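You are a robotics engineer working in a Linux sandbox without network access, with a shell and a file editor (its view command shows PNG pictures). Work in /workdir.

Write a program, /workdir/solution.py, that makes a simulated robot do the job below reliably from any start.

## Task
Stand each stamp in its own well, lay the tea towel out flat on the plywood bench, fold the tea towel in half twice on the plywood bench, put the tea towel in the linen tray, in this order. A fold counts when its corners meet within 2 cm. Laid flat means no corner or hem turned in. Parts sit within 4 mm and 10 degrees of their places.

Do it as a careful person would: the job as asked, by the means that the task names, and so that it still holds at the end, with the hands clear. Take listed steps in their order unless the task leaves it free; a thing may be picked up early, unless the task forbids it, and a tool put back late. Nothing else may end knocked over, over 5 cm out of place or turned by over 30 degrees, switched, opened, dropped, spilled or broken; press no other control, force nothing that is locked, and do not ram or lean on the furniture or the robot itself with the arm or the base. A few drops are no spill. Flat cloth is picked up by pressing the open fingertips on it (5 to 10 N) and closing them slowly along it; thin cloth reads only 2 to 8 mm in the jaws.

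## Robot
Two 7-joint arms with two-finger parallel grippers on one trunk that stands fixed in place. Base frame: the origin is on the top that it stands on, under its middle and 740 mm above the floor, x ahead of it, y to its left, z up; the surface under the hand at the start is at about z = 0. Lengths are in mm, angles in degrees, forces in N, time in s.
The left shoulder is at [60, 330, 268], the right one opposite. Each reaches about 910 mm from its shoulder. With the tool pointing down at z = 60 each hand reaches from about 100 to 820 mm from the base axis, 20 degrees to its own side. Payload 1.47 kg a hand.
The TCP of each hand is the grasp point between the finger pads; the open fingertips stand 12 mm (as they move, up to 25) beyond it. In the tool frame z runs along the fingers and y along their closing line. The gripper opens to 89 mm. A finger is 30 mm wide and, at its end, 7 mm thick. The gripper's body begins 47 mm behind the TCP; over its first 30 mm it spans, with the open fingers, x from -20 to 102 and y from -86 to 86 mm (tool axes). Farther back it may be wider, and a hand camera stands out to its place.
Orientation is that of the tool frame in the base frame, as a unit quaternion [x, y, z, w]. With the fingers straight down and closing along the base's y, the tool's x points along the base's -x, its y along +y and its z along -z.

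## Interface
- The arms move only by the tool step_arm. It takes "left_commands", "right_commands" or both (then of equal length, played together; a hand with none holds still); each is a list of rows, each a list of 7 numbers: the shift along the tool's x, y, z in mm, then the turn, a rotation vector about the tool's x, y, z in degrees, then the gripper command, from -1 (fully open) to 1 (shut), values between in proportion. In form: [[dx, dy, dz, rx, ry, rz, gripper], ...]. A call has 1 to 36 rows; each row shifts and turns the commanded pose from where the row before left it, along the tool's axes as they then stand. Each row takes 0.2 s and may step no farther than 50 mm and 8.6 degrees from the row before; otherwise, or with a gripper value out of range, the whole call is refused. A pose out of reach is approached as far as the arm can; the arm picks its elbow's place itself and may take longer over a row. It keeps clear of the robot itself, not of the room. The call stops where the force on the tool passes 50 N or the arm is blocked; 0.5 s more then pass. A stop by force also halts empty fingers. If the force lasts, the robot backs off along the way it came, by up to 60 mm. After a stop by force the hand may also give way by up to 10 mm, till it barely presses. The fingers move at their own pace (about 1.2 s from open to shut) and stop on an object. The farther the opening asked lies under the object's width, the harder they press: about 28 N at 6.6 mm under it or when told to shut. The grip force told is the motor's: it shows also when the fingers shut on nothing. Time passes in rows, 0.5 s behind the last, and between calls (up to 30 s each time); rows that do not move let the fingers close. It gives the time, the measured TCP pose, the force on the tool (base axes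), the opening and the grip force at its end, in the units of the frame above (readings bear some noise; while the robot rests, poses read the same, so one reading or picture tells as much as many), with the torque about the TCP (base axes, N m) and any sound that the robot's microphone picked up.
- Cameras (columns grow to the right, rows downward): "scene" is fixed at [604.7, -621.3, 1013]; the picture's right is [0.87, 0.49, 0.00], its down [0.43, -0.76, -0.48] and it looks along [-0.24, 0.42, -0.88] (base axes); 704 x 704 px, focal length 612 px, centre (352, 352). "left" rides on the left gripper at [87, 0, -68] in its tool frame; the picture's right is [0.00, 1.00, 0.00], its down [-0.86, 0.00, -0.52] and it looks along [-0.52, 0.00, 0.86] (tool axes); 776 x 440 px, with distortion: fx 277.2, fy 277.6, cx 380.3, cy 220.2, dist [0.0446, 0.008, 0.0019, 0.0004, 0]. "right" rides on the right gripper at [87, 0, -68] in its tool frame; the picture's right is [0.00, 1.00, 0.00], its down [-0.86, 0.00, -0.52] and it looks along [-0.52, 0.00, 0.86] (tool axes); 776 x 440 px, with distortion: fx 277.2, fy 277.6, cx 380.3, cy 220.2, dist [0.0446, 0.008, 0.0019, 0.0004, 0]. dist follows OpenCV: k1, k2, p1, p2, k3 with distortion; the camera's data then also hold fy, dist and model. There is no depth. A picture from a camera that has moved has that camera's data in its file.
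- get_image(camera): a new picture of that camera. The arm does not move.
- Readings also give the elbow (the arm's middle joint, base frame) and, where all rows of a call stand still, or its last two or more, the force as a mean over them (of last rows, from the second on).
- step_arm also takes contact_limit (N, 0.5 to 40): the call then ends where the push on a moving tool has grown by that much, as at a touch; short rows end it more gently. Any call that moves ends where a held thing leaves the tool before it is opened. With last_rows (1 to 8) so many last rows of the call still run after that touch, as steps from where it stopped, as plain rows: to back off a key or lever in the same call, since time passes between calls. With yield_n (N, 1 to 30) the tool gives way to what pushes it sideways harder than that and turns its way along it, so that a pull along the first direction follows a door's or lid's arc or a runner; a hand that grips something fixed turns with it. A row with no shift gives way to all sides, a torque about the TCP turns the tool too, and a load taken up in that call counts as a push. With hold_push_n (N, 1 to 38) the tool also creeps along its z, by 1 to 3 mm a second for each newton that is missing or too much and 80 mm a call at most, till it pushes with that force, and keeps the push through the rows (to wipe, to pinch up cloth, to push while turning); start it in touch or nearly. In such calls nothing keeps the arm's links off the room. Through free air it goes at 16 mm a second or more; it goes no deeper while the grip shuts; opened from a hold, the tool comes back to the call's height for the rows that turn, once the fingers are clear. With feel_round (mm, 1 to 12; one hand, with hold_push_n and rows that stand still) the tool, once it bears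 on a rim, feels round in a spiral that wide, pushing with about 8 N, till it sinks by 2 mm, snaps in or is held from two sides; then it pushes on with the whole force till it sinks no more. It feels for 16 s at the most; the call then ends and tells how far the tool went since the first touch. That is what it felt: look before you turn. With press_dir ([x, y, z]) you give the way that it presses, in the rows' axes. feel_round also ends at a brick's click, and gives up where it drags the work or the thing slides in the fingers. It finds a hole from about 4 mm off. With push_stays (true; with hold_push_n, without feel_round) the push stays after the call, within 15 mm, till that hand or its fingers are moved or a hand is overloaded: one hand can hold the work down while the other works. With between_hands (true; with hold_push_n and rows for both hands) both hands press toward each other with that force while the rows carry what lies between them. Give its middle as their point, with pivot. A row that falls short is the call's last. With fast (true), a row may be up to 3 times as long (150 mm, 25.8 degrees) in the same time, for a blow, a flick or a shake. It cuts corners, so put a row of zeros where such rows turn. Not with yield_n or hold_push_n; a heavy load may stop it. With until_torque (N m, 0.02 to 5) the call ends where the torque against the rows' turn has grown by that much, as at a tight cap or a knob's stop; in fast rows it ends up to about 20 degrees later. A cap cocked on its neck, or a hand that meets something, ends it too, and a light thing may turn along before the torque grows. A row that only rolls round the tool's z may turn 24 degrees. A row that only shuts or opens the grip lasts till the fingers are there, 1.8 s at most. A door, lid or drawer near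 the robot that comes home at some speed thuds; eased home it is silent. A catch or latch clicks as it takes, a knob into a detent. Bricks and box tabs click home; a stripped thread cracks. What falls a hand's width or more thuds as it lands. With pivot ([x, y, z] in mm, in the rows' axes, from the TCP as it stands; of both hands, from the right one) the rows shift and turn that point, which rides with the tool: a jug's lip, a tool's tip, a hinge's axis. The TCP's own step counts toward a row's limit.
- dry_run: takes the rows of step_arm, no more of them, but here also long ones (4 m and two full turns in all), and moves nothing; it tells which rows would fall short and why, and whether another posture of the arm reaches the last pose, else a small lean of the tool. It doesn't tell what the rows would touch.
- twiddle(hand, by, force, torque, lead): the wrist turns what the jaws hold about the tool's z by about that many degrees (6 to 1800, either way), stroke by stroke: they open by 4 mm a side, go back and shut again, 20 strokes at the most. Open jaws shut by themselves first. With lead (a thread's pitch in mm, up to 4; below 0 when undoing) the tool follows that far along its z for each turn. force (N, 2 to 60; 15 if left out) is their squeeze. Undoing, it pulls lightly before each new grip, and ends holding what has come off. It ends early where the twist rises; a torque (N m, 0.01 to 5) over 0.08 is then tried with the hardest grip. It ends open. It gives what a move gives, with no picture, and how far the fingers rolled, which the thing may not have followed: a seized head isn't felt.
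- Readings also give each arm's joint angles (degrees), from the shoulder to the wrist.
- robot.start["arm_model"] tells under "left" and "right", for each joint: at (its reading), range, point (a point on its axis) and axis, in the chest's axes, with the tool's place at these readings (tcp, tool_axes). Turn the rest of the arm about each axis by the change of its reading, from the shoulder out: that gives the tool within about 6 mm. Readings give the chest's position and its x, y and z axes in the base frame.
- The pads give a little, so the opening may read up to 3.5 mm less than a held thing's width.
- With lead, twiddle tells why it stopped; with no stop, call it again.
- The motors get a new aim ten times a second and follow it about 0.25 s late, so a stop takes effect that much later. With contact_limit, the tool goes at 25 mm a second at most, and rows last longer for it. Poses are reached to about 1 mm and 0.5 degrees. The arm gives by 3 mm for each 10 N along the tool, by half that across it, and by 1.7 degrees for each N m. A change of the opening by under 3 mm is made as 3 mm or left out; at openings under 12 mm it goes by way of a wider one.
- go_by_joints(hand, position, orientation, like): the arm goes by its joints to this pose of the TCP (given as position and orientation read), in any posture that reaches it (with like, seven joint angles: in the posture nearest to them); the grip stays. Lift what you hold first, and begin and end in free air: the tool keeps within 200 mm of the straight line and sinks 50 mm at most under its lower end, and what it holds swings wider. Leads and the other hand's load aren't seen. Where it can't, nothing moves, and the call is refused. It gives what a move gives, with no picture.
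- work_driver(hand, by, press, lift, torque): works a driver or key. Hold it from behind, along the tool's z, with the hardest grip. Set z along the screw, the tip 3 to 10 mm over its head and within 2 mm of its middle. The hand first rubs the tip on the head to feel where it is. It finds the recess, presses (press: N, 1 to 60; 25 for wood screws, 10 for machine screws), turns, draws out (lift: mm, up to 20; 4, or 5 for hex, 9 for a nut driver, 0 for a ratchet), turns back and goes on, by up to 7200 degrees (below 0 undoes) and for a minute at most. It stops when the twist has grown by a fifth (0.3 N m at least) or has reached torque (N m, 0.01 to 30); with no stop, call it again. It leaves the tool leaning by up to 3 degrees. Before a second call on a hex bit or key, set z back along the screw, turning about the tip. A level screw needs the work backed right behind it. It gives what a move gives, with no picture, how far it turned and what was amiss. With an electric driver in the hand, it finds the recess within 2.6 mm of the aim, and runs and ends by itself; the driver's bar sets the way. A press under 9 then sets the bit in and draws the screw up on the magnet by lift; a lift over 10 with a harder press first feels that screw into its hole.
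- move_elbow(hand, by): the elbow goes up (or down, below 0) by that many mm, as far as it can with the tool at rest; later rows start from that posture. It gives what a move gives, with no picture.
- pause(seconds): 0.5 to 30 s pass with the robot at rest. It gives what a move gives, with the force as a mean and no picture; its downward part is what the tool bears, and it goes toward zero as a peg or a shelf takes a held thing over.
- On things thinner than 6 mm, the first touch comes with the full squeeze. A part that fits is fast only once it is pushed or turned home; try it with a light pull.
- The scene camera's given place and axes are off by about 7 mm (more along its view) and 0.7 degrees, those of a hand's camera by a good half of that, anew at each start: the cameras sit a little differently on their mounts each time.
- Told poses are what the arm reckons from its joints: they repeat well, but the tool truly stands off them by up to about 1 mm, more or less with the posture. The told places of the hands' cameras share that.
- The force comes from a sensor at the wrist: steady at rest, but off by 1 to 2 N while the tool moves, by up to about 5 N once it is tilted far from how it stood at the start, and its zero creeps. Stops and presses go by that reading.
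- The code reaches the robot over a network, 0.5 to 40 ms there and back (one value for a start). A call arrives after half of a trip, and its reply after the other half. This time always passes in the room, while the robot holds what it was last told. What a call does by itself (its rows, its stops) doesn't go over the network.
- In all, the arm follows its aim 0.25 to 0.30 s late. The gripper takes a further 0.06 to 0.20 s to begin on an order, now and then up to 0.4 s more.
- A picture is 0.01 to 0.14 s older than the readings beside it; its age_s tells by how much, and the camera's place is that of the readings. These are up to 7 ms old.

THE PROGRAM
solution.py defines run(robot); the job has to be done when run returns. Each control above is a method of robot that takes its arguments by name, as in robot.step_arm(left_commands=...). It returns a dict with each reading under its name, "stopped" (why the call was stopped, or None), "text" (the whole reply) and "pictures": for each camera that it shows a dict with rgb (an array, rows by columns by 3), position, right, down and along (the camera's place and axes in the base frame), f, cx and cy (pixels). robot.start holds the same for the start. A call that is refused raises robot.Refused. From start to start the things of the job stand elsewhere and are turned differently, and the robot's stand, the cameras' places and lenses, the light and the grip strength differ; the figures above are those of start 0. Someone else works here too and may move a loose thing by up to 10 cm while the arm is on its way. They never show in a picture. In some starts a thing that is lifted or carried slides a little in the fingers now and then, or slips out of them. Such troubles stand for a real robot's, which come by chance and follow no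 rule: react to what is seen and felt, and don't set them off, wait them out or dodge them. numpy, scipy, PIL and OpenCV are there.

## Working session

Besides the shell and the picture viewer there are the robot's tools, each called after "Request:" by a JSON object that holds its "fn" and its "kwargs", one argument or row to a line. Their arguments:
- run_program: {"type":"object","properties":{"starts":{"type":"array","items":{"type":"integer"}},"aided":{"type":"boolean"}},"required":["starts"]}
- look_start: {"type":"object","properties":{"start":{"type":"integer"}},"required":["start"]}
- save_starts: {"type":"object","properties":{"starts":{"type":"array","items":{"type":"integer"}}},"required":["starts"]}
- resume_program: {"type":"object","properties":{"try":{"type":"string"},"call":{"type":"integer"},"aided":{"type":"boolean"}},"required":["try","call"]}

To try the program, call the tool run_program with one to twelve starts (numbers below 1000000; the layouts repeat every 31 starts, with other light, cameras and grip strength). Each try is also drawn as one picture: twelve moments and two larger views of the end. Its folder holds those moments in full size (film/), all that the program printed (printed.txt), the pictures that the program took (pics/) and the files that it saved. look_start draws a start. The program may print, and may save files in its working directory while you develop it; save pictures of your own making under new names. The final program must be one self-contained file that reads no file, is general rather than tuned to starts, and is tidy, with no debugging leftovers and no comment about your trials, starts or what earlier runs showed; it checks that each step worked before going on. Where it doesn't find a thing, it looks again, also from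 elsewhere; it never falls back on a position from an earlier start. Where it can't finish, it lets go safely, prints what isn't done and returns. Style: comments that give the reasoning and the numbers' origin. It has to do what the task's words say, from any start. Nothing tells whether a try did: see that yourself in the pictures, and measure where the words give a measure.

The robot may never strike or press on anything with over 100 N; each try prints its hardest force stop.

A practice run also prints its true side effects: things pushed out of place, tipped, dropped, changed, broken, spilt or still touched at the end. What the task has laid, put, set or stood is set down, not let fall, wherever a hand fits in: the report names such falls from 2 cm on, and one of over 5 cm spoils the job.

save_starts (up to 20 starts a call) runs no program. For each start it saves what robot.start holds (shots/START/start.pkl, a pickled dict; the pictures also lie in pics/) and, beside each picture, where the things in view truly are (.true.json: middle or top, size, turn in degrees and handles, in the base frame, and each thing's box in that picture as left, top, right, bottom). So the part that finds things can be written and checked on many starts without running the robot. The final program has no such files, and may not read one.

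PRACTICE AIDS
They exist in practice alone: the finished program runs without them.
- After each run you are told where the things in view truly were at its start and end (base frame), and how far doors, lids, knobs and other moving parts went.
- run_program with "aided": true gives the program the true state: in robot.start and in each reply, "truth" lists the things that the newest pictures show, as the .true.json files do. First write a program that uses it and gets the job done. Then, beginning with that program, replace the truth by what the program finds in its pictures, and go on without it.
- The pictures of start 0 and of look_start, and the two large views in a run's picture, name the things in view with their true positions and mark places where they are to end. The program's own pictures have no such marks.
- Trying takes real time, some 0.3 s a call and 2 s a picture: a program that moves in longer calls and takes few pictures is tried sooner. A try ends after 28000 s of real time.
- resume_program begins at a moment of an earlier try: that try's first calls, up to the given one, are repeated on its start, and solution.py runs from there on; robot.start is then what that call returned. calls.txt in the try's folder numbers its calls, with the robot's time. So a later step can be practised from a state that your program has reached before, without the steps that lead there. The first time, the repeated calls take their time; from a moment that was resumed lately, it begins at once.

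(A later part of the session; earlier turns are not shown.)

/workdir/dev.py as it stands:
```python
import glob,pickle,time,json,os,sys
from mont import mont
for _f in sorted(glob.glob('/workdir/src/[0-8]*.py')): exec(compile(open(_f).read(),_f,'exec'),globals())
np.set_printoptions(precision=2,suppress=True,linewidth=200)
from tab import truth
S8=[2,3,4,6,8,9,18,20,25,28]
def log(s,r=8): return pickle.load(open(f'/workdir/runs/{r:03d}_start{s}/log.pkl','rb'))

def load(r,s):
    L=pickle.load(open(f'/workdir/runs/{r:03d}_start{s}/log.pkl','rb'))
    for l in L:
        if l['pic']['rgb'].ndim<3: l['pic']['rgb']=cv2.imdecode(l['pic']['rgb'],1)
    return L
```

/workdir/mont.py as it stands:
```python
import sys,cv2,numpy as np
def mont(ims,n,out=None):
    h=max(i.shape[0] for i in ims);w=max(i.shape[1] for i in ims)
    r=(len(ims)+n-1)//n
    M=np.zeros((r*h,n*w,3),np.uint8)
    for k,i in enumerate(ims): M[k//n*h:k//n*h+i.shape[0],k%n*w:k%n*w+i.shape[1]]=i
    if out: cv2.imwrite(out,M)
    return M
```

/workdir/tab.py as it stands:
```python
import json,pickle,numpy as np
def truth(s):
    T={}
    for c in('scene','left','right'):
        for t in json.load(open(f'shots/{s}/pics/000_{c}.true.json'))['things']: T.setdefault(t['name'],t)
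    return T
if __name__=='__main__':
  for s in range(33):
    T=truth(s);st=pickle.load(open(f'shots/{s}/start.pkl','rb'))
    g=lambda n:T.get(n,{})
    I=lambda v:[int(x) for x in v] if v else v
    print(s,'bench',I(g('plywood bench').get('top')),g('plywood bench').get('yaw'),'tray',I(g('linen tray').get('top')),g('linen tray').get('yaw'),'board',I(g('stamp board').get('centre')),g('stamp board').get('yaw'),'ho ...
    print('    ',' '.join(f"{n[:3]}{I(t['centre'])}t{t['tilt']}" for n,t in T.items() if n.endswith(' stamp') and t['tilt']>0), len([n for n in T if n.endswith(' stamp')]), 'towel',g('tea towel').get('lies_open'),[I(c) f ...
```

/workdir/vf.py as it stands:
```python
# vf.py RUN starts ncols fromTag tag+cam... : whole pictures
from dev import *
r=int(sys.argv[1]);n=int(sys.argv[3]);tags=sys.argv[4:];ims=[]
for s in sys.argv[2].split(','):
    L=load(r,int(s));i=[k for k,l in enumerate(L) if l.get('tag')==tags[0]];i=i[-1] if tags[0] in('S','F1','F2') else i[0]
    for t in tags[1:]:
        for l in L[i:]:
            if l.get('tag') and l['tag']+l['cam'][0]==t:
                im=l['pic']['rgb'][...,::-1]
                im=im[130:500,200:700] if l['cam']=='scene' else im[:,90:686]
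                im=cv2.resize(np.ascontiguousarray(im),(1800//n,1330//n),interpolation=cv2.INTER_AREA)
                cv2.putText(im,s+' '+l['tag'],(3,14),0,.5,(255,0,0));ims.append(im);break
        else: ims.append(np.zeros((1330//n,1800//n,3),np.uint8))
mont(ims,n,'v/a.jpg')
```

```bash
cd /workdir && cat src/70_towel.py src/80_fold.py
```

```text
# ---------------------------------------------------------------- seeing the towel

# The towel's own axes: u along its long hems, v along its short ones, from its middle. Both faces
# bear 7 by 5 shapes, and their colour steps on by one in a row and by three in a column.
TOWEL = np.array([422.0, 302.0])
CELLS = np.array([(column, row) for column in range(7) for row in range(5)])
SPOTS = (CELLS - [3, 2]) * [56.5, 56.7]
INKS = (CELLS @ [1, 3]) % 8
INK_HUES = [(352, 15), (200, 240), (72, 149), (38, 72), (15, 38), (240, 298), (298, 352), (149, 200)]
INK_AREAS = np.array([450.0, 450, 300, 400, 450, 440, 280, 390])
BENCH_MAP = Grid([30, -520], [760, 420], 1.5)


def disc(diameter):
    """A round kernel of that many mm on the bench's map."""
    return cv2.getStructuringElement(cv2.MORPH_ELLIPSE, (int(diameter / BENCH_MAP.step) | 1,) * 2)


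def find_shapes(image):
    """The print's shapes on the bench's map: rows of x, y, colour and the share of the shape that shows."""
    hue, saturation, value = cv2.split(cv2.cvtColor(image / 255, cv2.COLOR_RGB2HSV))
    saturation *= value > 0.2
    hue -= 6 * ramp(value, 0.96, 1.0) * (hue > 25) * (hue < 72)  # glare turns orange toward yellow
    ground = cv2.morphologyEx(saturation, cv2.MORPH_OPEN, disc(34))
    ink = saturation - ground
    # Half of a shape's strength marks its true border, however blurred the picture is.
    inked = (ink > 0.5 * cv2.dilate(ink, np.ones((7, 7)))) & (ink > 0.1) & (ground < 0.33)
    found = []
    for k, (low, high) in enumerate(INK_HUES):
        mask = cv2.morphologyEx(np.uint8(inked & ((hue - low) % 360 < (high - low) % 360)),
                                cv2.MORPH_OPEN, np.ones((3, 3)))
        count, labels, boxes, middles = cv2.connectedComponentsWithStats(mask)
        for i in range(1, count):
            column, row, width, height, area = boxes[i]
            share = area * BENCH_MAP.step ** 2 / INK_AREAS[k]
            patch = np.s_[row:row + height, column:column + width]
            strength = saturation[patch][labels[patch] == i].max()
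            if 0.2 < share < 1.9 and max(width, height) < 36 and strength > (0.48 if k in (YELLOW, ORANGE) else 0.22):
                found.append((*BENCH_MAP.low + BENCH_MAP.step * middles[i, ::-1], k, share))
    return np.array(found).reshape(-1, 4)


def readings_of(shapes):
    """All pairs of a shape's number and a cell that has its colour."""
    return np.nonzero(shapes[:, 2, None] == INKS)


def label_shapes(shapes):
    """Which shape lies in each cell of the print (-1: none), however the towel is crumpled.
    Cloth doesn't stretch, which rules readings out, and where it lies smooth, neighbours keep
    their spacing, which speaks for one. A beam search takes the shapes one by one."""
    shape, cell = readings_of(shapes)
    places, shares = shapes[shape, :2], np.minimum(shapes[shape, 3] + 0.2, 1)
    apart = np.linalg.norm(places[:, None] - places, axis=-1)
    along = np.linalg.norm(SPOTS[cell][:, None] - SPOTS[cell], axis=-1)
    smooth = np.exp(-((apart - along) / 9) ** 2)
    gain = np.outer(shares, shares) * ((along < 60) * (0.3 + 0.7 * smooth) + (along // 20 == 3) * 0.5 * smooth)
    gain -= np.maximum(apart - 1.06 * along - 10, 0) / 8
    gain[along == 0] = -99
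    gaps = np.linalg.norm(shapes[:, None, :2] - shapes[:, :2], axis=-1)
    order = [int(((gaps < 90) @ np.minimum(shapes[:, 3], 1)).argmax())]
    while len(order) < len(shapes):
        gap = gaps[order].min(0) / np.minimum(shapes[:, 3], 0.8)
        gap[order] = np.inf
        order.append(int(gap.argmin()))
    scores, chosen = np.zeros(1), np.zeros((1, len(shape)))
    for i in order:
        options = np.flatnonzero(shape == i)
        scores = np.column_stack([scores[:, None] + chosen @ gain[:, options] - 0.15, scores])
        beam, option = np.unravel_index(np.argsort(-scores, axis=None)[:1500], scores.shape)
        scores, chosen = scores[beam, option], chosen[beam]
        taken = option < len(options)
        chosen[taken, options[option[taken]]] = 1
    labels = np.full(len(CELLS), -1)
    labels[cell[chosen[0] > 0]] = shape[chosen[0] > 0]
    return labels


class Sheet:
    """Where a smooth part of the towel lies; `face` is -1 where its other side is up."""

    def __init__(self, middle, yaw, face):
        self.middle, self.yaw, self.face = np.array(middle, float), yaw, face

    def point(self, own):
        return self.middle + turned(np.multiply(own, [1, self.face]), self.yaw)

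    def own(self, points):
        return turned(points - self.middle, -self.yaw) * [1, self.face]


def sheet_through(own, places, face, weights=None):
    """The sheet that best brings points in the towel's own axes to these places."""
    weights = np.ones(len(own)) if weights is None else weights
    a, b = np.multiply(own, [1, face]) @ [1, 1j], np.asarray(places) @ [1, 1j]
    a0, b0 = np.average(a, weights=weights), np.average(b, weights=weights)
    yaw = np.degrees(np.angle((weights * (b - b0) * np.conj(a - a0)).sum()))
    return Sheet([b0.real, b0.imag] - turned([a0.real, a0.imag], yaw), yaw, face)


def misses(sheet, shapes):
    """For each cell, the distance from where it should lie to the nearest shape of its colour,
    and that shape's number."""
    gaps = np.linalg.norm(sheet.point(SPOTS)[:, None] - shapes[:, :2], axis=-1)
    gaps[INKS[:, None] != shapes[:, 2]] = 999
    return gaps.min(1), gaps.argmin(1)


def find_sheet(shapes, cells, faces=(1, -1)):
    """The sheet on which most of these cells (a mask) show; None if fewer than four do."""
    shape, cell = readings_of(shapes)
    whole = cells[cell] & (shapes[shape, 3] > 0.6)
    places, own = shapes[shape[whole], :2], SPOTS[cell[whole]]
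    apart, along = (np.linalg.norm(p[:, None] - p, axis=-1) for p in (places, own))
    pairs = np.argwhere(np.triu((np.abs(apart - along) < 7) & (along > 50) & (along < 90)))
    sheets = [sheet_through(own[pair], places[pair], face) for pair in pairs for face in faces]
    sheet = max(sheets, key=lambda s: ramp(misses(s, shapes)[0][cells], 18, 4).sum(), default=None)
    for reach in (18, 12, 12):
        if sheet is None:
            break
        gaps, numbers = misses(sheet, shapes)
        near = cells & (gaps < reach) & (shapes[numbers, 3] > 0.6)
        sheet = sheet_through(SPOTS[near], shapes[numbers[near], :2], sheet.face) if near.sum() > 3 else None
    return sheet


class Sighting:
    """What one picture shows of the towel, outside some boxes that hold other things."""

    def __init__(self, view, boxes, z=2.0):
        self.image = BENCH_MAP.draw(view, view.rgb, z)
        self.hidden = ~view.shows(at_height(BENCH_MAP.xy, z))
        shapes = find_shapes(self.image)
        self.shapes = shapes[np.min([box_distance(shapes[:, :2], box) for box in boxes], 0) > 5]
        labels = label_shapes(self.shapes) if len(self.shapes) else np.full(len(CELLS), -1)
        self.known = labels >= 0
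        if self.known.sum() < 4:
            raise Trouble("the tea towel isn't in sight")
        self.places = self.shapes[labels, :2]
        self.shares = self.shapes[labels, 3] * self.known
        # The colour cast varies, so tints are measured from the cloth's own in this very picture.
        tint = self.image / (self.image.sum(-1, keepdims=True) + 1)
        tint -= np.median(BENCH_MAP.read(tint, self.places[self.known, None] + ring(8, 24, 24)), (0, 1))
        self.tinge, self.warmth = np.linalg.norm(tint, axis=-1), tint @ [1, 0, -1]

    def trace(self, front, boxes):
        """The towel's outline: the pale patch round the print, short of the bench's front edge."""
        light = self.image.max(-1)
        other = self.hidden | (BENCH_MAP.xy[..., 0] > front - 4) | (light < 0.45 * np.median(light[~self.hidden]))
        for box in boxes:
            other |= box_distance(BENCH_MAP.xy, box) < 2
        cells = (self.places[self.known] - BENCH_MAP.low) / BENCH_MAP.step
        blank = np.ones(light.shape, np.uint8)
        blank[tuple(np.int32(cells).T)] = 0
        away = cv2.distanceTransform(blank, cv2.DIST_L2, 5) * BENCH_MAP.step  # from the nearest shape
        # Sheen makes the wood pale in places, so each part of the hem is held against the wood next to it.
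        bare = np.float32((away > 70) & ~other)
        wood, weight = (cv2.GaussianBlur(np.float32(part), (0, 0), 16) for part in (self.tinge * bare, bare))
        woodiness = self.tinge / np.maximum((wood + 0.002 * np.median(self.tinge[bare > 0])) / (weight + 0.002), 0.012)
        other |= (woodiness > 0.65) | (away > 100)
        sure = cv2.morphologyEx(np.uint8((woodiness < 0.25) & (away < 70) & ~other), cv2.MORPH_OPEN, disc(7))
        # Between the sure parts, the sharpest edge decides.
        pale = np.uint8(cv2.watershed(np.uint8(self.image), np.int32(sure + 2 * other)) == 1)
        border = max(cv2.findContours(pale, cv2.RETR_EXTERNAL, cv2.CHAIN_APPROX_SIMPLE)[0],
                     key=lambda line: sum(cv2.pointPolygonTest(line, cell[::-1].copy(), False) > 0 for cell in cells))
        cloth = cv2.drawContours(np.zeros(pale.shape, np.float32), [border], 0, 1.0, cv2.FILLED)
        self.cloth = (cloth + cv2.dilate(cloth, np.ones((3, 3)))) / 2  # the watershed's line is half cloth
        points = BENCH_MAP.low + BENCH_MAP.step * border[:, 0, ::-1]
        middle, _, yaw = cv2.minAreaRect(np.float32(points))
        yaw = nearest(yaw, 0, 90)
        self.box = np.array(middle), yaw, np.ptp(turned(points, -yaw), axis=0)
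        self.whole = not (self.hidden & (cv2.dilate(cloth, disc(12)) > 0)).any()
        return self

    def front_edge(self, beyond):
        """The x at which the wood's warm tint drops most, all along the bench."""
        warmth = self.warmth[:, ~self.hidden[BENCH_MAP.xy[:, 0, 0] > beyond].any(0)]
        drop = np.percentile(cv2.blur(warmth[:-6] - warmth[6:], (1, 5)), 60, axis=1)
        ahead = BENCH_MAP.xy[3:-3, 0, 0]
        return float(ahead[(drop * (ahead > beyond)).argmax()])

    def reach(self, point, direction, half=10.0):
        """How far the cloth goes on from a point, on a strip to both sides of a ray."""
        steps = np.arange(-24.5, 70)
        strip = point + steps[:, None, None] * direction + np.linspace(-half, half, 7)[:, None] * turned(direction, 90)
        return float(np.percentile(BENCH_MAP.read(self.cloth, strip).sum(0), 65)) - 25

    def corner(self, guess, u, v):
        """The outline's corner near a guess; u and v point outward along its two hems."""
        inner = guess - 20 * (u + v)
        for way in (u, v, u, v):
            inner = inner + way * (self.reach(inner, way) - 20)
        return inner + 20 * (u + v)

    def box_corner(self, ahead, left):
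        """A corner of the outline, by the signs of its side."""
        middle, yaw, size = self.box
        return self.corner(middle + turned(size / 2 * [ahead, left], yaw),
                           ahead * heading(yaw), left * heading(yaw + 90))

    def patch(self, column, row):
        """The sheet through the shapes round a cell, if they lie smooth; else None."""
        cells = (np.abs(CELLS - [column, row]).max(1) <= 1) & (self.shares > 0.6)
        if cells.sum() < 3 or np.ptp(CELLS[cells], axis=0).min() == 0:
            return None
        own, places = SPOTS[cells], self.places[cells]
        error, sheet = min(((np.linalg.norm(sheet.point(own) - places, axis=1).max(), sheet) for sheet in
                            (sheet_through(own, places, face) for face in (1, -1))), key=lambda pair: pair[0])
        return sheet if error < 9 else None

    def lack(self, column, row):
        """By how much the margin outside a shape at the border falls short of its full width."""
        sheet, cell = self.patch(column, row), 5 * column + row
        if sheet is None or self.shares[cell] < 0.6:
            return np.inf
        margin = (TOWEL / 2 - np.abs(SPOTS[cell])) * np.sign(SPOTS[cell]) * [column in (0, 6), row in (0, 4)]
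        ways = [way for way in (margin, margin * [1, 0], margin * [0, 1]) if way.any()]
        return max(np.linalg.norm(way) - self.reach(self.places[cell], unit(sheet.point(way) - sheet.middle),
                                                    2.0 if way.all() else 10.0) for way in ways)

    def flatness(self):
        """The worst fault of a towel that should lie flat, in mm: of a margin, or of the print's spacing."""
        if self.shares.min() < 0.6:
            return np.inf
        places = self.places.reshape(7, 5, 2)
        steps = np.concatenate([np.linalg.norm(np.diff(places, axis=axis), axis=-1).ravel() for axis in (0, 1)])
        return max(SPOTS[1, 1] - SPOTS[0, 1] - steps.min(),
                   *[self.lack(*cell) for cell in CELLS if cell[0] in (0, 6) or cell[1] in (0, 4)])


TRAY_SIZE, TRAY_RIM, TRAY_FLOOR = (285.0, 215.0), 25.0, 4.0


def spot_tray(view, around, span):
    """The tray's box within `span` mm of a place, and how clearly it shows: white within its rim,
    wood outside."""
    grid = Grid(np.subtract(around, span + 198), np.add(around, span + 199), 3.0)
    hue, saturation, value = cv2.split(cv2.cvtColor(grid.draw(view, view.rgb, TRAY_RIM) / 255, cv2.COLOR_RGB2HSV))
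    wood = np.median(saturation[(hue > 15) & (hue < 60) & (saturation > 0.2)])
    white = np.float32((1 - 2 * ramp(saturation / wood, 0.45, 0.75)) * (value > 0.3))
    cells = np.stack(np.mgrid[-66:67, -66:67], -1) * grid.step

    def likeness(yaw):
        outside = box_distance(cells, ([0, 0], yaw, TRAY_SIZE))
        pattern = np.float32(np.clip(-outside / 3, -1, 1) * np.where(np.abs(outside) < 15, 1, 0.1 * (outside < 0)))
        score = cv2.matchTemplate(white, pattern, cv2.TM_CCORR) / np.abs(pattern).sum()
        row, column = np.unravel_index(score.argmax(), score.shape)
        return float(score.max()), tuple(grid.xy[row + 66, column + 66]), yaw

    best = max(likeness(yaw) for yaw in range(-90, 90, 5))
    score, middle, yaw = max(likeness(best[2] + turn) for turn in range(-3, 4))
    return (np.array(middle), yaw, TRAY_SIZE), score


# ---------------------------------------------------------------- handling the towel

SIDE = {LEFT: 1, RIGHT: -1}
PARKED = {LEFT: pose([400, 220, 300], -240, WIDE), RIGHT: pose([380, -430, 380], -200, WIDE)}
LAYER = 1.8          # thickness of the cloth
HEM_GAP = 7.0        # air between the outer finger and a hem, for errors of measuring
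CORNER_INSET = 17.0  # half a finger's width, and a little more


class Cloth:
    """The hands on cloth: taking it up, leading it and letting it go."""

    def __init__(self, arms):
        self.arms, self.yaws, self.bar = arms, {}, 0.0

    @staticmethod
    def way_up(hand, start):
        """Poses that lead off the cloth, then up and away from the robot, where the elbows have room."""
        x, y, z = changed(start, back=-TIP)[:3]
        return [changed(start, up=30 * (z < 30))] + [
            tip_pose(hand, np.array([max(x, ahead), y, max(z, height)]), start[3], start[6])
            for ahead, height in ((200, 90), (360, 190))]
< truncated lines 279-381 >
... + 0.2 * bool(inward), {}
            for hand, point in points.items():
                first, last = easy_yaw(hand, point), easy_yaw(hand, end + [0, SIDE[hand] * span / 2])
                yaws[hand] = nearest(bar + 180 * ((hand == LEFT) != (hand == inward)), (first + last - turn) / 2)
                wrist = max(abs(yaws[hand] - first), abs(yaws[hand] + turn - last))
                lean = tip_pose(hand, at_height(point, 0.0), yaws[hand], 0, level=True)[4]
                cost += max(wrist - 155, 0) + wrist / 200 + abs(lean) / 8
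            options.append((cost, points, yaws))
    return min(options, key=lambda option: option[0])[1:]


def pair_at(middle, deg, span):
    return middle + np.outer([0.5, -0.5], span * heading(deg))


class TowelJob:
    """Both hands spread the towel and fold it twice, and the right one puts it in the tray."""

    def __init__(self, arms, boxes):
        self.arms, self.cloth, self.boxes = arms, Cloth(arms), boxes
        self.tray, self.front, self.tugs = None, None, 0
        self.board_side = min((middle + turned(rectangle(*size), yaw))[:, 1].min() for middle, yaw, size in boxes)

    # ---- looking

    def look_down(self, hand, point, yaw, height=480.0):
        """A picture from above a point; at 480 mm it takes in the whole towel."""
        aim = pose([0, 0, height - 90], yaw, WIDE, 16)
        aim[:2] = point - 20 * heading(yaw) - (tool_axes(aim) @ CAMERA)[:2]
        self.arms.go({hand: [aim]})
        return self.arms.look(hand)

    def look(self, point, tag, ahead=390.0, height=480.0):
        """The towel, sought round a point and then to either side of it."""
        self.cloth.park([LEFT, RIGHT])
        seen, y = None, point[1]
        for step in (-150, 300, -150, 0):
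            view = self.look_down(LEFT, np.array([ahead, np.clip(y, -230, 130)]), -270, height)
            tw(tag, mount=self.arms.mount[LEFT], top=point)  #DBG
            try:
                seen = Sighting(view, self.boxes)
            except Trouble:
                y += step
                continue
            self.front = self.front or seen.front_edge(self.boxes[0][0][0] + BOARD_SIZE[0] / 2 + 10)
            if seen.trace(self.front, self.boxes + [self.tray]).whole or abs(seen.box[0][1] - y) < 15:
                break
            y = seen.box[0][1]
        if seen is None:
            raise Trouble("the tea towel wasn't found")
        return seen

    def find_tray(self):
        self.cloth.park([LEFT, RIGHT])
        place = np.array([400.0, -400.0]) if self.tray is None else self.tray[0]
        for shift in ([0, 0], [0, -120], [60, 100]):
            box, score = spot_tray(self.look_down(RIGHT, place + shift, -90), place + shift, 160)
            t = TRUTH.get("linen tray"); note("tray", box, score, t and box[0] - (t.get("top") or t["centre"])[:2]); remember(tag="tray")  #DBG
            if score > 0.6:
                self.tray = box
                return
        raise Trouble("the linen tray wasn't found")

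    def lane(self):
        """The middle of the place for the flat towel: between board and tray, and as far ahead as the
        bench and the arms allow. The hands need room at its right hem."""
        tray_side = (self.tray[0] + turned(rectangle(*TRAY_SIZE), self.tray[1]))[:, 1].max()
        y = min(max(-40, tray_side + TOWEL[1] / 2 + 40), self.board_side - TOWEL[1] / 2 - 10)
        return np.array([min(self.front - 26, 575) - TOWEL[0] / 2, y])

    # ---- spreading

    def turn_over(self, length, span=None):
        """Lift the held end till the towel hangs free, and draw it back onto the bench over the front
        edge. A hem that would curl under catches on that edge and is stripped out flat."""
        lane, tips = self.lane(), self.cloth.tips()
        start, bar, held = tips.mean(0), self.cloth.bar, np.linalg.norm(tips[0] - tips[1])
        edge, turn, top = np.array([self.front, lane[1]]), nearest(90 - bar, 0), length + 10
        self.cloth.lead([(pair_at(start + (edge - [40, 0] - start) * way, bar + turn * turning, held), z) for way, turning, z in
                         ((0, 0, 40), (0.1, 0.3, top * 0.35), (0.3, 0.65, top * 0.7), (0.6, 0.9, top * 0.92), (1, 1, top))], 30.0)
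        if span:  # pleats between the hands are drawn out till the hem is taut
            self.cloth.lead([(pair_at(edge - [40, 0], 90, span), top)], 5.0, contact_limit=3)
            held = np.linalg.norm(np.subtract(*self.cloth.tips())) - 6
        way = length + self.front - lane[0] - TOWEL[0] / 2
        self.cloth.lead([(pair_at(edge - [back, 0], 90, held), z) for back, z in
                         ((-30, top), (-30, top - 5), (-30, top - 75), (80, top - 130), (way - 130, 70), (way - 40, 16), (way, 6))])
        self.cloth.let_go(heading(180))

    def clean_end(self, seen):
        """The two corners of the far end, and the way outward, if both lie flat; else None."""
        column = max((0, 6), key=lambda c: np.mean([*seen.places[seen.known & (abs(CELLS[:, 0] - c) < 2), 0], 0]))
        if max(seen.lack(column, row) for row in (0, 4)) > 12:
            return None
        points, ways = [], []
        for row in (0, 4):
            sheet, signs = seen.patch(column, row), np.sign(SPOTS[5 * column + row])
            u, v = (sheet.point(signs * axis) - sheet.middle for axis in np.eye(2))
            points.append(seen.corner(sheet.point(signs * TOWEL / 2), u, v) - CORNER_INSET * v)
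            ways.append(u)
        outward = turned(unit(points[0] - points[1]), 90)
        outward *= np.sign(outward @ ways[0])
        on_bench = max(point[0] for point in points) < self.front - 8
        taut = np.linalg.norm(points[0] - points[1]) > TOWEL[1] - 2 * CORNER_INSET - 25
        return (points, outward) if on_bench and taut and outward[0] > 0.5 else None

    def open_column(self, seen):
        """The two ends of a column near a short hem that lies open to view; or None."""
        shown, options = seen.shares.reshape(7, 5) > 0.5, []
        for column, inner in ((0, 1), (6, 5), (1, 2), (5, 4)):
            ends = seen.places[[5 * column, 5 * column + 4]]
            if (shown[[column, inner]][:, [0, 4]].all() and np.linalg.norm(ends[0] - ends[1]) > 175
                    and ends[:, 1].max() < self.board_side - 15):
                outward = unit(ends[0] - ends[1])
                options.append((shown[[column, inner]].sum() + ends[:, 0].mean() / 100,
                                [ends[0] + 15 * outward, ends[1] - 15 * outward], 5 * column))
        return max(options, key=lambda option: option[0], default=[None] * 3)[1:]

    def tug(self, seen):
        """Draw a corner toward where it belongs, seen from the smoothest part; that opens the pleats."""
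        sheet = find_sheet(seen.shapes, np.ones(len(CELLS), bool))
        middle, options = seen.places[seen.known].mean(0), []
        for corner in rectangle(*TOWEL):
            cell = np.where(seen.shares > 0.4, np.linalg.norm(SPOTS - corner, axis=1), np.inf).argmin()
            place = seen.places[cell]
            pull = sheet.point(SPOTS[cell]) - place if sheet else 120 * unit(place - middle)
            hidden = (seen.shares[CELLS[:, 1] == CELLS[cell, 1]] < 0.5).sum()
            options.append((min(np.linalg.norm(pull), 140) + 20 * hidden - np.linalg.norm(SPOTS[cell] - corner), place, pull))
        _, place, pull = sorted(options, key=lambda option: -option[0])[self.tugs // 2 % 4]
        self.tugs += 1
        way = unit(pull)
        end = np.clip(place + way * np.clip(np.linalg.norm(pull), 70, 140), [150, -300], [self.front - 40, self.board_side - 25])
        hand = LEFT if place[1] > -200 else RIGHT
        yaw = nearest(bearing(way) + 90, easy_yaw(hand, place), 180)
        self.cloth.take_ridges({hand: place}, {hand: yaw})
        self.arms.go({hand: [tip_pose(hand, at_height(place + (end - place) * share, z), yaw, 0)
                             for share, z in ((0, 30), (0.3, 80), (0.8, 70), (1, 14))]}, 20.0)
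        self.cloth.let_go(np.zeros(2))

    def spread(self):
        """Work on the towel till it lies flat. Returns the sighting that shows it so."""
        point = np.array([400.0, -80.0])
        for _ in range(9):
            seen = self.look(point, "S")
            lane, t = self.lane(), TRUTH.get("tea towel")
            say("flat?", round(seen.flatness(), 1), t and t["lies_open"])  #DBG
            if seen.flatness() < 12 and np.linalg.norm(seen.box[0] - lane) < 40:
                X["flips"] -= 1  #DBG
                if X["flips"] < 0:  #DBG
                    return seen
            end, (pair, cell) = self.clean_end(seen), self.open_column(seen)
            if end:
                points, yaws = share_out(end[0], lane - [TOWEL[0] / 2, 0])
                self.turn_over(TOWEL[0] - self.cloth.take_edges(points, end[1], yaws, 1))
            elif pair:
                self.cloth.take_ridges(*share_out(pair, lane - [150, 0]))
                self.turn_over(TOWEL[0] / 2 + abs(SPOTS[cell, 0]) - 15, 280)
            else:
                self.tug(seen)
                point = seen.box[0]
                continue
            point = lane
        raise Trouble("the tea towel couldn't be laid flat")

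    # ---- folding

    def fold_over(self, targets, layers, leans=np.zeros((2, 2)), aim_anew=None):
        """Carry the held edge over to two places. On a path like a roof, the part in the air hangs
        straight down, and so nothing pulls at the part that lies."""
        starts = self.cloth.tips()
        top = np.linalg.norm(targets - starts, axis=1).mean() / 2
        self.cloth.lead([(starts + (targets - starts) * share, 6 + top * z, leans * share)
                         for share, z in ((0.02, 0.1), (0.2, 0.45), (0.4, 0.85), (0.5, 0.92))], 15.0)
        targets = aim_anew(targets) if aim_anew else targets
        low = 2 * layers * LAYER + 3
        self.cloth.lead([(starts + (targets - starts) * share, low + top * z, leans * min(1, share + 0.2))
                         for share, z in ((0.6, 0.85), (0.8, 0.45), (0.96, 0.1), (1, 0))], 15.0)
        self.cloth.let_go(unit((targets - starts).mean(0)))

    def fold_once(self, seen):
        """The far hem goes onto the near one. Before that it is drawn ahead till the near hem is 265 mm
        from the robot, which gives the hands room for the second fold."""
        far, near = (np.array([seen.box_corner(ahead, left) for left in (1, -1)]) for ahead in (1, -1))
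        inward = np.outer([-1, 1], unit(far[0] - far[1])) * CORNER_INSET
        outward = turned(unit(far[0] - far[1]), -90)
        bar = bearing(far[0] - far[1])
        bite = self.cloth.take_edges(dict(zip(SIDE, far + inward)), outward,
                                     {LEFT: nearest(bar + 180, -90), RIGHT: nearest(bar, -270)}, 1)
        along = unit((far - near).mean(0))
        drag = along * max(265 - near[:, 0].mean(), 0)
        self.cloth.lead([(self.cloth.tips() + drag * share, 8) for share in (0, 1)], 12.0)

        def held_places(corners):
            return pair_at(corners.mean(0) + along * bite, bearing(corners[0] - corners[1]),
                           np.linalg.norm(np.subtract(*self.cloth.tips())))

        def aim_anew(targets):
            view = self.arms.look(LEFT)
            tw("apex", mount=self.arms.mount[LEFT], top=near.mean(0) + drag)  #DBG
            half = Sighting(view, self.boxes).trace(targets[:, 0].mean() + 130, self.boxes + [self.tray])
            corners = np.array([half.corner(corner, -along, side * turned(along, 90))
                                for corner, side in zip(near + drag, (1, -1))])
            note("apex", corners, corners - near - drag)  #DBG
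            return held_places(corners) if np.abs(corners - near - drag).max() < 25 else targets

        self.fold_over(held_places(near + drag), 1, aim_anew=aim_anew)

    def fold_again(self, seen):
        """The right side goes onto the left one. The right hand is the nearer; as it comes under the
        left forearm, it leans out of its way."""
        right, left = (np.array([seen.box_corner(ahead, side) for ahead in (1, -1)]) for side in (-1, 1))
        bar = bearing(right[0] - right[1])
        inward = np.outer([-1, 1], heading(bar)) * CORNER_INSET
        bite = self.cloth.take_edges(dict(zip(SIDE, right + inward)), heading(bar - 90),
                                     {LEFT: nearest(bar + 180, -180), RIGHT: nearest(bar, 0)}, 2)
        across = unit((left - right).mean(0))
        targets = pair_at(left.mean(0) - across * bite, bearing(left[0] - left[1]),
                          np.linalg.norm(np.subtract(*self.cloth.tips())))
        self.fold_over(targets, 2, np.array([[8.0, 0.0], [-6.0, -18.0]]))

    def put_in_tray(self, seen):
        """Take the packet by the middle of a folded edge, and lay it into the tray."""
        middle, yaw, size = seen.box
        way = -90 if X["carry"] == "spine" else 0
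        outward, depth = heading(yaw + way), size[1 if way else 0]
        edge = middle + outward * (seen.reach(middle + outward * (depth / 2 - 20), outward, 20) + depth / 2 - 20)
        hold = nearest(yaw + way - 90, -150)
        bite = self.cloth.take_edges({RIGHT: edge}, outward, {RIGHT: hold}, 4)
        start, ahead, top = self.arms.tip(RIGHT)[:2], heading(self.tray[1] + way), depth - bite + TRAY_RIM + 20
        end, turn = self.tray[0] + ahead * (depth / 2 - bite), self.tray[1] - yaw
        hang = end - ahead * (depth - bite + 35)

        def lead(stations):
            self.arms.go({RIGHT: [tip_pose(RIGHT, at_height(place, z), hold + turn * share, 0) for place, z, share in stations]}, 15.0)

        lead([(start, 30, 0), (start - outward * depth * 0.3, top * 0.6, 0), (start - outward * depth * 0.5, top, 0), (hang, top, 1)])
        snap(self.arms, "hang", "scene")  #DBG
        lead([(hang, top - 25, 1), (hang + ahead * 30, top - 45, 1), (end - ahead * 12, 30, 1), (end, TRAY_FLOOR + 4 * LAYER + 4, 1)])
        self.cloth.let_go(np.zeros(2))

    def run(self):
        self.find_tray()
        stage = 0
        for _ in range(6):
            try:
                if stage == 0:
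                    seen = self.spread()
                    self.fold_once(seen)
                    stage = 1
                if stage == 1:
                    seen = self.look(self.lane(), "F1")
                    say("F1", np.int32(seen.box[2]), gaps())  #DBG
                    self.fold_again(seen)
                    stage = 2
                seen = self.look(self.lane(), "F2")
                say("F2", np.int32(seen.box[2]), gaps())  #DBG
                self.put_in_tray(seen)
                self.cloth.park([LEFT, RIGHT])  #DBG
                self.look_down(RIGHT, self.tray[0], -90); tw("T", top=self.tray[0]); say("T", gaps())  #DBG
                return
            except Trouble as trouble:
                say("TROUBLE", str(trouble)[:90]); snap(self.arms, "trouble", "scene")  #DBG
                self.cloth.give_up_hold(self.lane() - [120, 0])
```

```bash
cd /workdir && for s in 0 1 31 36 57 18; do echo == $s; grep -n "EXP\|TRUTH" runs/028_start$s/notes.txt | sed -n '/EXP flat/,$p' | cut -c1-190 | head -48; done | head -150
```

```text
== 0
152:EXP flat ('face', 80, 130, 20) 2 [[-13,113,1],[-14,-197,1],[-452,87,1],[-452,-217,4]] 1.0
161:  TRUTH out (1.0, 8.0, [[191, -230, 5], [627, -208, -11], [625, 100, -14], [192, 78, 1]])
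162:EXP out [[-1,0,-14],[-1,2,-11]]
166:  TRUTH beside (1.0, 8.0, [[191, -230, 5], [627, -208, -11], [625, 100, -14], [192, 78, 1]])
171:  TRUTH held (1.0, 17.0, [[191, -230, 5], [628, -206, 14], [630, 97, 17], [192, 78, 1]])
172:EXP face l 2.0 [[3,1,-23]]
173:EXP face r 2.0 [[1,0,-21]]
178:  TRUTH hang (0.06, 454.0, [[638, -226, 14], [625, -204, 452], [622, 92, 454], [653, 79, 21]])
181:  TRUTH back (0.77, 182.0, [[626, -224, -11], [308, -203, 180], [309, 91, 182], [622, 79, 7]])
183:  TRUTH back (0.77, 182.0, [[626, -224, -10], [308, -203, 180], [309, 91, 182], [622, 79, 7]])
184:EXP back [[19,79,7],[25,-224,-10]]
187:  TRUTH back2 (0.77, 182.0, [[599, -224, 5], [279, -203, 180], [281, 92, 182], [590, 80, 8]])
190:  TRUTH apex (0.54, 216.0, [[599, -224, 5], [380, -204, 213], [381, 94, 216], [590, 80, 8]])
192:  TRUTH apex (0.54, 216.0, [[599, -224, 5], [380, -204, 213], [380, 93, 216], [590, 80, 8]])
195:  TRUTH laid (0.5, 29.0, [[609, -225, 4], [598, -219, 28], [583, 77, 29], [591, 81, 8]])
197:  TRUTH laid (0.5, 29.0, [[609, -225, 4], [598, -219, 28], [583, 77, 29], [591, 81, 8]])
202:  TRUTH F1 (0.53, 17.0, [[609, -225, 1], [609, -227, 3], [616, 79, -8], [592, 80, 8]])
203:EXP d 17 a [3,1] low [[-13,80,8],[-4,-224,5]] moved [[2,0],[10,-1]]
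204:EXP F1 [-11,80,8] [27,-1,-16] [0,-2,2] [17,-305,-7] 
209:EXP press -4.096629213483151 [-0.8  1.5  4.5]
216:  TRUTH F1 (0.53, 16.0, [[559, 40, 1], [560, 40, 3], [258, 78, 1], [255, 51, 7]])
217:EXP F1b [-348,51,7] [3,27,-6] [1,0,2] [304,-11,-6] 
221:EXP press -3.99662921348315 [-0.8  1.2  3.9]
225:  TRUTH out (0.53, 16.0, [[624, 53, -8], [626, 53, -6], [321, 57, 1], [321, 29, 7]])
226:EXP outerr [[-1,-2],[-1,-2],[-3,-1],[-3,-2]]
232:  TRUTH beside (0.53, 16.0, [[624, 53, -8], [626, 53, -6], [321, 57, 1], [321, 29, 7]])
237:  TRUTH held (0.53, 18.0, [[626, 48, 14], [629, 47, 14], [321, 57, 1], [321, 29, 7]])
238:EXP face l 2.9 [[-1,0,-20],[2,1,-19]]
239:EXP face r 2.9 []
240:EXP held [-282,29,7] [0,28,-6] [3,-1,0] [305,19,7] 
243:  TRUTH apex (0.38, 153.0, [[561, 42, 150], [560, 41, 150], [351, 53, 1], [352, 25, 8]])
245:  TRUTH apex (0.38, 153.0, [[561, 42, 150], [560, 41, 150], [351, 53, 1], [352, 25, 8]])
246:EXP apex [-251,25,8] [-1,28,-7] [-1,-1,0] [209,17,142] 
247:EXP aim [[351,19],[352,-155]] 211 90.40550467184424
250:  TRUTH laid (0.26, 33.0, [[351, 31, 29], [351, 32, 28], [352, 55, 1], [351, 27, 4]])
252:  TRUTH laid (0.26, 33.0, [[351, 31, 29], [351, 32, 28], [352, 55, 1], [351, 27, 4]])
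257:  TRUTH F2 (0.28, 25.0, [[342, 31, 12], [338, 30, 6], [353, 54, 1], [351, 26, 3]])
258:EXP F2 [-252,26,3] [2,28,-2] [-4,-1,-6] [-9,5,9] 28
265:EXP press -5.396629213483152 [-0.1  0.9  3.2]
274:  TRUTH F2 (0.27, 24.0, [[548, 31, 11], [547, 35, 5], [571, 22, 1], [543, 23, 3]])
275:EXP F2b [-60,23,3] [28,-1,-2] [-1,4,-6] [5,8,8] 28
279:EXP press -5.196629213483149 [-0.7  1.2  4.1]
283:  TRUTH out (0.27, 24.0, [[613, 19, 10], [612, 23, 3], [624, 10, -21], [607, 12, 1]])
284:EXP outerr [[0,0],[0,0],[-3,0],[-1,1]]
292:  TRUTH beside (0.27, 24.0, [[613, 19, 10], [612, 23, 3], [624, 10, -21], [607, 12, 1]])
297:  TRUTH held (0.27, 24.0, [[609, 18, 14], [612, 18, 12], [637, 5, 7], [608, 11, 9]])
298:EXP face l 2.0 [[-19,-1,-21],[-16,-3,-20],[9,1,-6],[-20,-1,-13]]
299:EXP face r 2.9 []
== 1
104:EXP flat ('face', 90, 130, 20) 1 [[-17,164,7],[-15,-141,1],[-454,133,1],[-449,-172,1]] 1.0
113:  TRUTH out (1.0, 4.0, [[676, 143, -21], [248, 120, 1], [247, -187, 1], [677, -163, -18]])
114:EXP out [[1,1,-21],[0,1,-18]]
120:  TRUTH beside (1.0, 4.0, [[676, 143, -21], [248, 120, 1], [247, -187, 1], [677, -163, -18]])
125:  TRUTH held (1.0, 17.0, [[686, 139, 16], [248, 120, 1], [247, -187, 1], [681, -162, 14]])
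126:EXP face l 2.0 [[5,0,-23]]
127:EXP face r 2.0 [[0,1,-23]]
133:  TRUTH hang (0.05, 455.0, [[677, 135, 455], [682, 124, 20], [678, -180, 16], [680, -161, 452]])
136:  TRUTH back (0.78, 186.0, [[366, 132, 186], [680, 123, -15], [675, -181, -24], [363, -158, 181]])
138:  TRUTH back (0.78, 186.0, [[366, 132, 186], [680, 123, -14], [676, -181, -23], [363, -158, 181]])
139:EXP back [[27,123,-14],[31,-181,-23]]
142:  TRUTH back2 (0.76, 186.0, [[331, 132, 186], [634, 124, 1], [636, -183, 1], [329, -158, 182]])
147:  TRUTH apex (0.55, 220.0, [[421, 134, 220], [634, 124, 1], [636, -183, 1], [422, -160, 215]])
149:  TRUTH apex (0.55, 220.0, [[421, 134, 220], [634, 124, 1], [636, -183, 1], [422, -160, 215]])
152:  TRUTH laid (0.49, 29.0, [[627, 119, 28], [633, 125, 1], [643, -184, 1], [637, -178, 29]])
154:  TRUTH laid (0.49, 29.0, [[627, 119, 28], [633, 125, 1], [643, -184, 1], [637, -178, 29]])
159:  TRUTH F1 (0.52, 17.0, [[656, 123, 1], [633, 125, 1], [643, -184, 1], [648, -186, 2]])
160:EXP d 18 a [5,0] low [[-23,124,1],[-21,-183,1]] moved [[-1,1],[7,-1]]
161:EXP F1 [-24,125,1] [23,-2,0] [5,-2,1] [10,-309,0] 
166:EXP press -2.49662921348315 [-1.3  0.3  6.2]
173:  TRUTH F1 (0.52, 17.0, [[315, 128, 1], [308, 97, 1], [614, 83, 1], [617, 87, 2]])
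174:EXP F1b [-349,97,1] [7,31,0] [3,4,1] [306,-14,0] 
178:EXP press -2.49662921348315 [-1.9  0.6  6.7]
182:  TRUTH out (0.52, 16.0, [[373, 125, 1], [368, 95, 1], [676, 93, -8], [678, 97, -8]])
183:EXP outerr [[-6,-3],[-5,-2],[-1,-2],[-2,-2]]
188:  TRUTH beside (0.52, 16.0, [[373, 125, 1], [368, 95, 1], [676, 93, -8], [678, 97, -8]])
193:  TRUTH held (0.51, 20.0, [[378, 127, 1], [373, 97, 1], [677, 92, 13], [682, 93, 15]])
194:EXP face l 2.3 [[-4,-2,-22],[1,0,-24]]
195:EXP face r 2.3 []
196:EXP held [-284,97,1] [5,30,0] [5,1,2] [304,-5,12] 
199:  TRUTH apex (0.41, 152.0, [[389, 129, 1], [384, 99, 1], [614, 86, 149], [613, 87, 152]])
201:  TRUTH apex (0.41, 152.0, [[389, 129, 1], [384, 99, 1], [614, 86, 149], [613, 87, 152]])
202:EXP apex [-273,99,1] [5,30,0] [-1,1,3] [230,-13,148] 
203:EXP aim [[385,94],[388,-78]] 230 91.18401079727273
206:  TRUTH laid (0.26, 32.0, [[385, 132, 1], [381, 100, 1], [385, 107, 31], [384, 110, 32]])
208:  TRUTH laid (0.26, 32.0, [[385, 132, 1], [381, 100, 1], [385, 107, 30], [384, 110, 32]])
213:  TRUTH F2 (0.27, 23.0, [[386, 133, 4], [381, 100, 1], [386, 116, 9], [376, 117, 11]])
214:EXP F2 [-276,100,1] [5,33,3] [-10,1,2] [5,16,8] 33
221:EXP press -8.096629213483151 [-1.9  1.   6.3]
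229:  TRUTH F2 (0.26, 23.0, [[632, 63, 5], [599, 69, 1], [615, 64, 7], [616, 74, 8]])
230:EXP F2b [-58,69,1] [33,-6,4] [1,10,1] [16,-5,6] 33
234:EXP press -7.99662921348315 [-2.   0.8  6.9]
238:  TRUTH out (0.26, 23.0, [[678, 59, -23], [658, 62, 1], [675, 57, 3], [676, 67, 3]])
239:EXP outerr [[-2,1],[1,0],[1,-1],[2,-1]]
247:  TRUTH beside (0.26, 23.0, [[678, 59, -23], [658, 62, 1], [675, 57, 3], [676, 67, 3]])
252:  TRUTH held (0.26, 24.0, [[692, 52, 11], [664, 59, 5], [680, 50, 11], [677, 61, 19]])
253:EXP face l 3.3 [[11,3,-11],[-17,-6,-13],[-1,4,-9],[-4,4,-23]]
254:EXP face r 9.9 []
== 31
157:EXP flat ('face', 90, 130, 20) 2 [[-16,122,1],[-2,-185,1],[-452,81,1],[-438,-230,7]] 1.0
165:  TRUTH out (0.99, 7.0, [[193, -233, 7], [627, -208, -13], [624, 100, -16], [192, 77, 1]])
166:EXP out [[-2,1,-16],[-2,1,-13]]
170:  TRUTH beside (0.99, 7.0, [[193, -233, 7], [627, -208, -13], [624, 100, -16], [192, 77, 1]])
175:  TRUTH held (1.0, 17.0, [[193, -233, 7], [629, -206, 15], [630, 95, 17], [192, 77, 1]])
176:EXP face l 2.1 [[2,2,-23]]
177:EXP face r 2.1 [[1,-1,-22]]
182:  TRUTH hang (0.07, 452.0, [[637, -233, 17], [626, -204, 452], [624, 94, 452], [636, 77, 16]])
185:  TRUTH back (0.79, 180.0, [[626, -218, -32], [309, -203, 180], [309, 92, 180], [632, 89, -6]])
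187:  TRUTH back (0.79, 180.0, [[625, -218, -32], [309, -203, 180], [309, 92, 180], [632, 89, -5]])
188:EXP back [[28,89,-5],[39,-218,-32]]
191:  TRUTH back2 (0.8, 180.0, [[607, -216, 1], [270, -203, 180], [270, 93, 180], [588, 91, 6]])
196:  TRUTH apex (0.54, 214.0, [[607, -216, 1], [383, -205, 214], [383, 94, 214], [587, 91, 6]])
198:  TRUTH apex (0.54, 214.0, [[607, -216, 1], [383, -205, 214], [383, 94, 214], [587, 91, 6]])
201:  TRUTH laid (0.5, 35.0, [[612, -216, -1], [606, -211, 35], [578, 85, 35], [587, 91, 6]])
203:  TRUTH laid (0.5, 35.0, [[612, -216, -1], [606, -211, 35], [578, 85, 35], [587, 91, 6]])
208:  TRUTH F1 (0.54, 16.0, [[612, -216, 0], [617, -217, 1], [617, 89, -6], [587, 92, 6]])
209:EXP d 17 a [2,0] low [[-18,91,6],[2,-216,1]] moved [[0,1],[5,0]]
210:EXP F1 [-18,92,6] [32,-3,-12] [5,-1,1] [25,-308,-6] 
215:EXP press -5.396629213483148 [-1.1  1.   7.1]
222:  TRUTH F1 (0.53, 16.0, [[558, 39, 1], [559, 43, 2], [258, 80, 1], [252, 47, 5]])
223:EXP F1b [-352,47,5] [6,33,-4] [1,4,1] [306,-8,-4] 
227:EXP press -4.49662921348315 [-1.5  1.8  6.8]
231:  TRUTH out (0.53, 16.0, [[621, 48, -11], [625, 52, -5], [322, 56, 1], [319, 22, 6]])
232:EXP outerr [[-2,-2],[-2,-2],[-2,-1],[-3,-1]]
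238:  TRUTH beside (0.53, 16.0, [[621, 48, -11], [625, 52, -5], [322, 56, 1], [319, 22, 6]])
243:  TRUTH held (0.53, 21.0, [[626, 43, 16], [629, 46, 19], [325, 53, 1], [323, 19, 6]])
244:EXP face l 2.7 [[-3,3,-19],[0,3,-24]]
245:EXP face r 2.3 []
246:EXP held [-282,19,6] [2,34,-5] [3,3,3] [303,24,10] 
249:  TRUTH apex (0.39, 156.0, [[562, 39, 150], [561, 42, 151], [345, 51, 1], [343, 17, 6]])
251:  TRUTH apex (0.39, 156.0, [[562, 39, 150], [561, 42, 152], [345, 51, 1], [343, 17, 6]])
252:EXP apex [-262,17,6] [2,34,-5] [-1,3,2] [219,22,144] 
253:EXP aim [[342,14],[349,-157]] 219 92.51292797276898
256:  TRUTH laid (0.27, 42.0, [[342, 25, 35], [344, 29, 36], [350, 52, 1], [347, 18, 4]])
258:  TRUTH laid (0.27, 42.0, [[342, 25, 35], [344, 29, 36], [350, 52, 1], [347, 18, 4]])
263:  TRUTH F2 (0.29, 24.0, [[331, 26, 8], [325, 27, 1], [351, 52, 1], [347, 18, 2]])
264:EXP F2 [-258,18,2] [4,34,-1] [-6,1,-7] [-16,8,6] 36
271:EXP press -4.896629213483152 [ 0.2 -0.3  4.4]
279:  TRUTH F2 (0.28, 22.0, [[545, 31, 9], [547, 38, 1], [571, 12, 1], [537, 16, 2]])
280:EXP F2b [-68,16,2] [34,-4,-1] [2,7,-8] [8,15,7] 35
284:EXP press -3.49662921348315 [-1.6  0.9  5.6]
288:  TRUTH out (0.27, 22.0, [[631, 18, 4], [633, 24, -6], [633, -3, -30], [621, 4, -2]])
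289:EXP outerr [[-1,-2],[-1,-3],[-8,0],[0,-3]]
297:  TRUTH beside (0.27, 22.0, [[631, 18, 4], [633, 24, -6], [633, -3, -30], [621, 4, -2]])
302:  TRUTH held (0.27, 23.0, [[634, 17, 15], [636, 19, 15], [649, -8, -13], [623, 2, 3]])
303:EXP face l 4.0 [[5,1,-17],[7,0,-18],[19,-8,20],[-6,0,2]]
304:EXP face r 4.0 []
== 36
121:EXP flat ('face', 90, 130, 20) 1 [[-24,137,5],[-8,-169,1],[-457,90,1],[-439,-218,1]] 1.0
129:  TRUTH out (1.0, 4.0, [[631, 105, -5], [193, 82, 1], [193, -223, 1], [626, -201, -9]])
```

```bash
cd /workdir && python vf.py 28 0,1,31,18 4 out apexl laidl laidr F1s && echo ok; python - <<'E'
from dev import *
for s in [0,1,5,18,22,26,30,31,32,36,49,57]:
    L=load(28,s);i=[k for k,l in enumerate(L) if l.get('tag')=='F1'][0]
    a,b=[np.array(L[k]['truth']['tea towel']['own_corners']) for k in (i-1,i)]
    o=np.argsort(-a[:,2])[:2];o=o[np.argsort(-a[o,1])]
    print(s,L[i-1]['tag'],(b-a)[o].astype(int).tolist(),L[i-1]['truth']['tea towel']['top_z'],L[i]['truth']['tea towel']['top_z'])
E
```

```text
ok
0 laid [[33, 2, -37], [11, -8, -25]] 29.0 17.0
1 laid [[29, 4, -27], [11, -8, -27]] 29.0 17.0
5 laid [[8, 7, -30], [14, -7, -29]] 34.0 18.0
18 laid [[10, 4, -31], [10, -8, -33]] 35.0 18.0
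22 laid [[15, 5, -25], [6, -7, -27]] 30.0 19.0
26 laid [[11, 6, -25], [10, -6, -25]] 28.0 19.0
30 laid [[21, 1, -32], [9, -13, -30]] 34.0 19.0
31 laid [[39, 4, -41], [11, -6, -34]] 35.0 16.0
32 laid [[10, 3, -24], [9, -9, -24]] 29.0 18.0
36 laid [[33, 3, -30], [9, -8, -25]] 31.0 17.0
49 laid [[12, 6, -31], [10, -3, -28]] 32.0 17.0
57 laid [[10, 9, -32], [35, -1, -35]] 34.0 17.0
```

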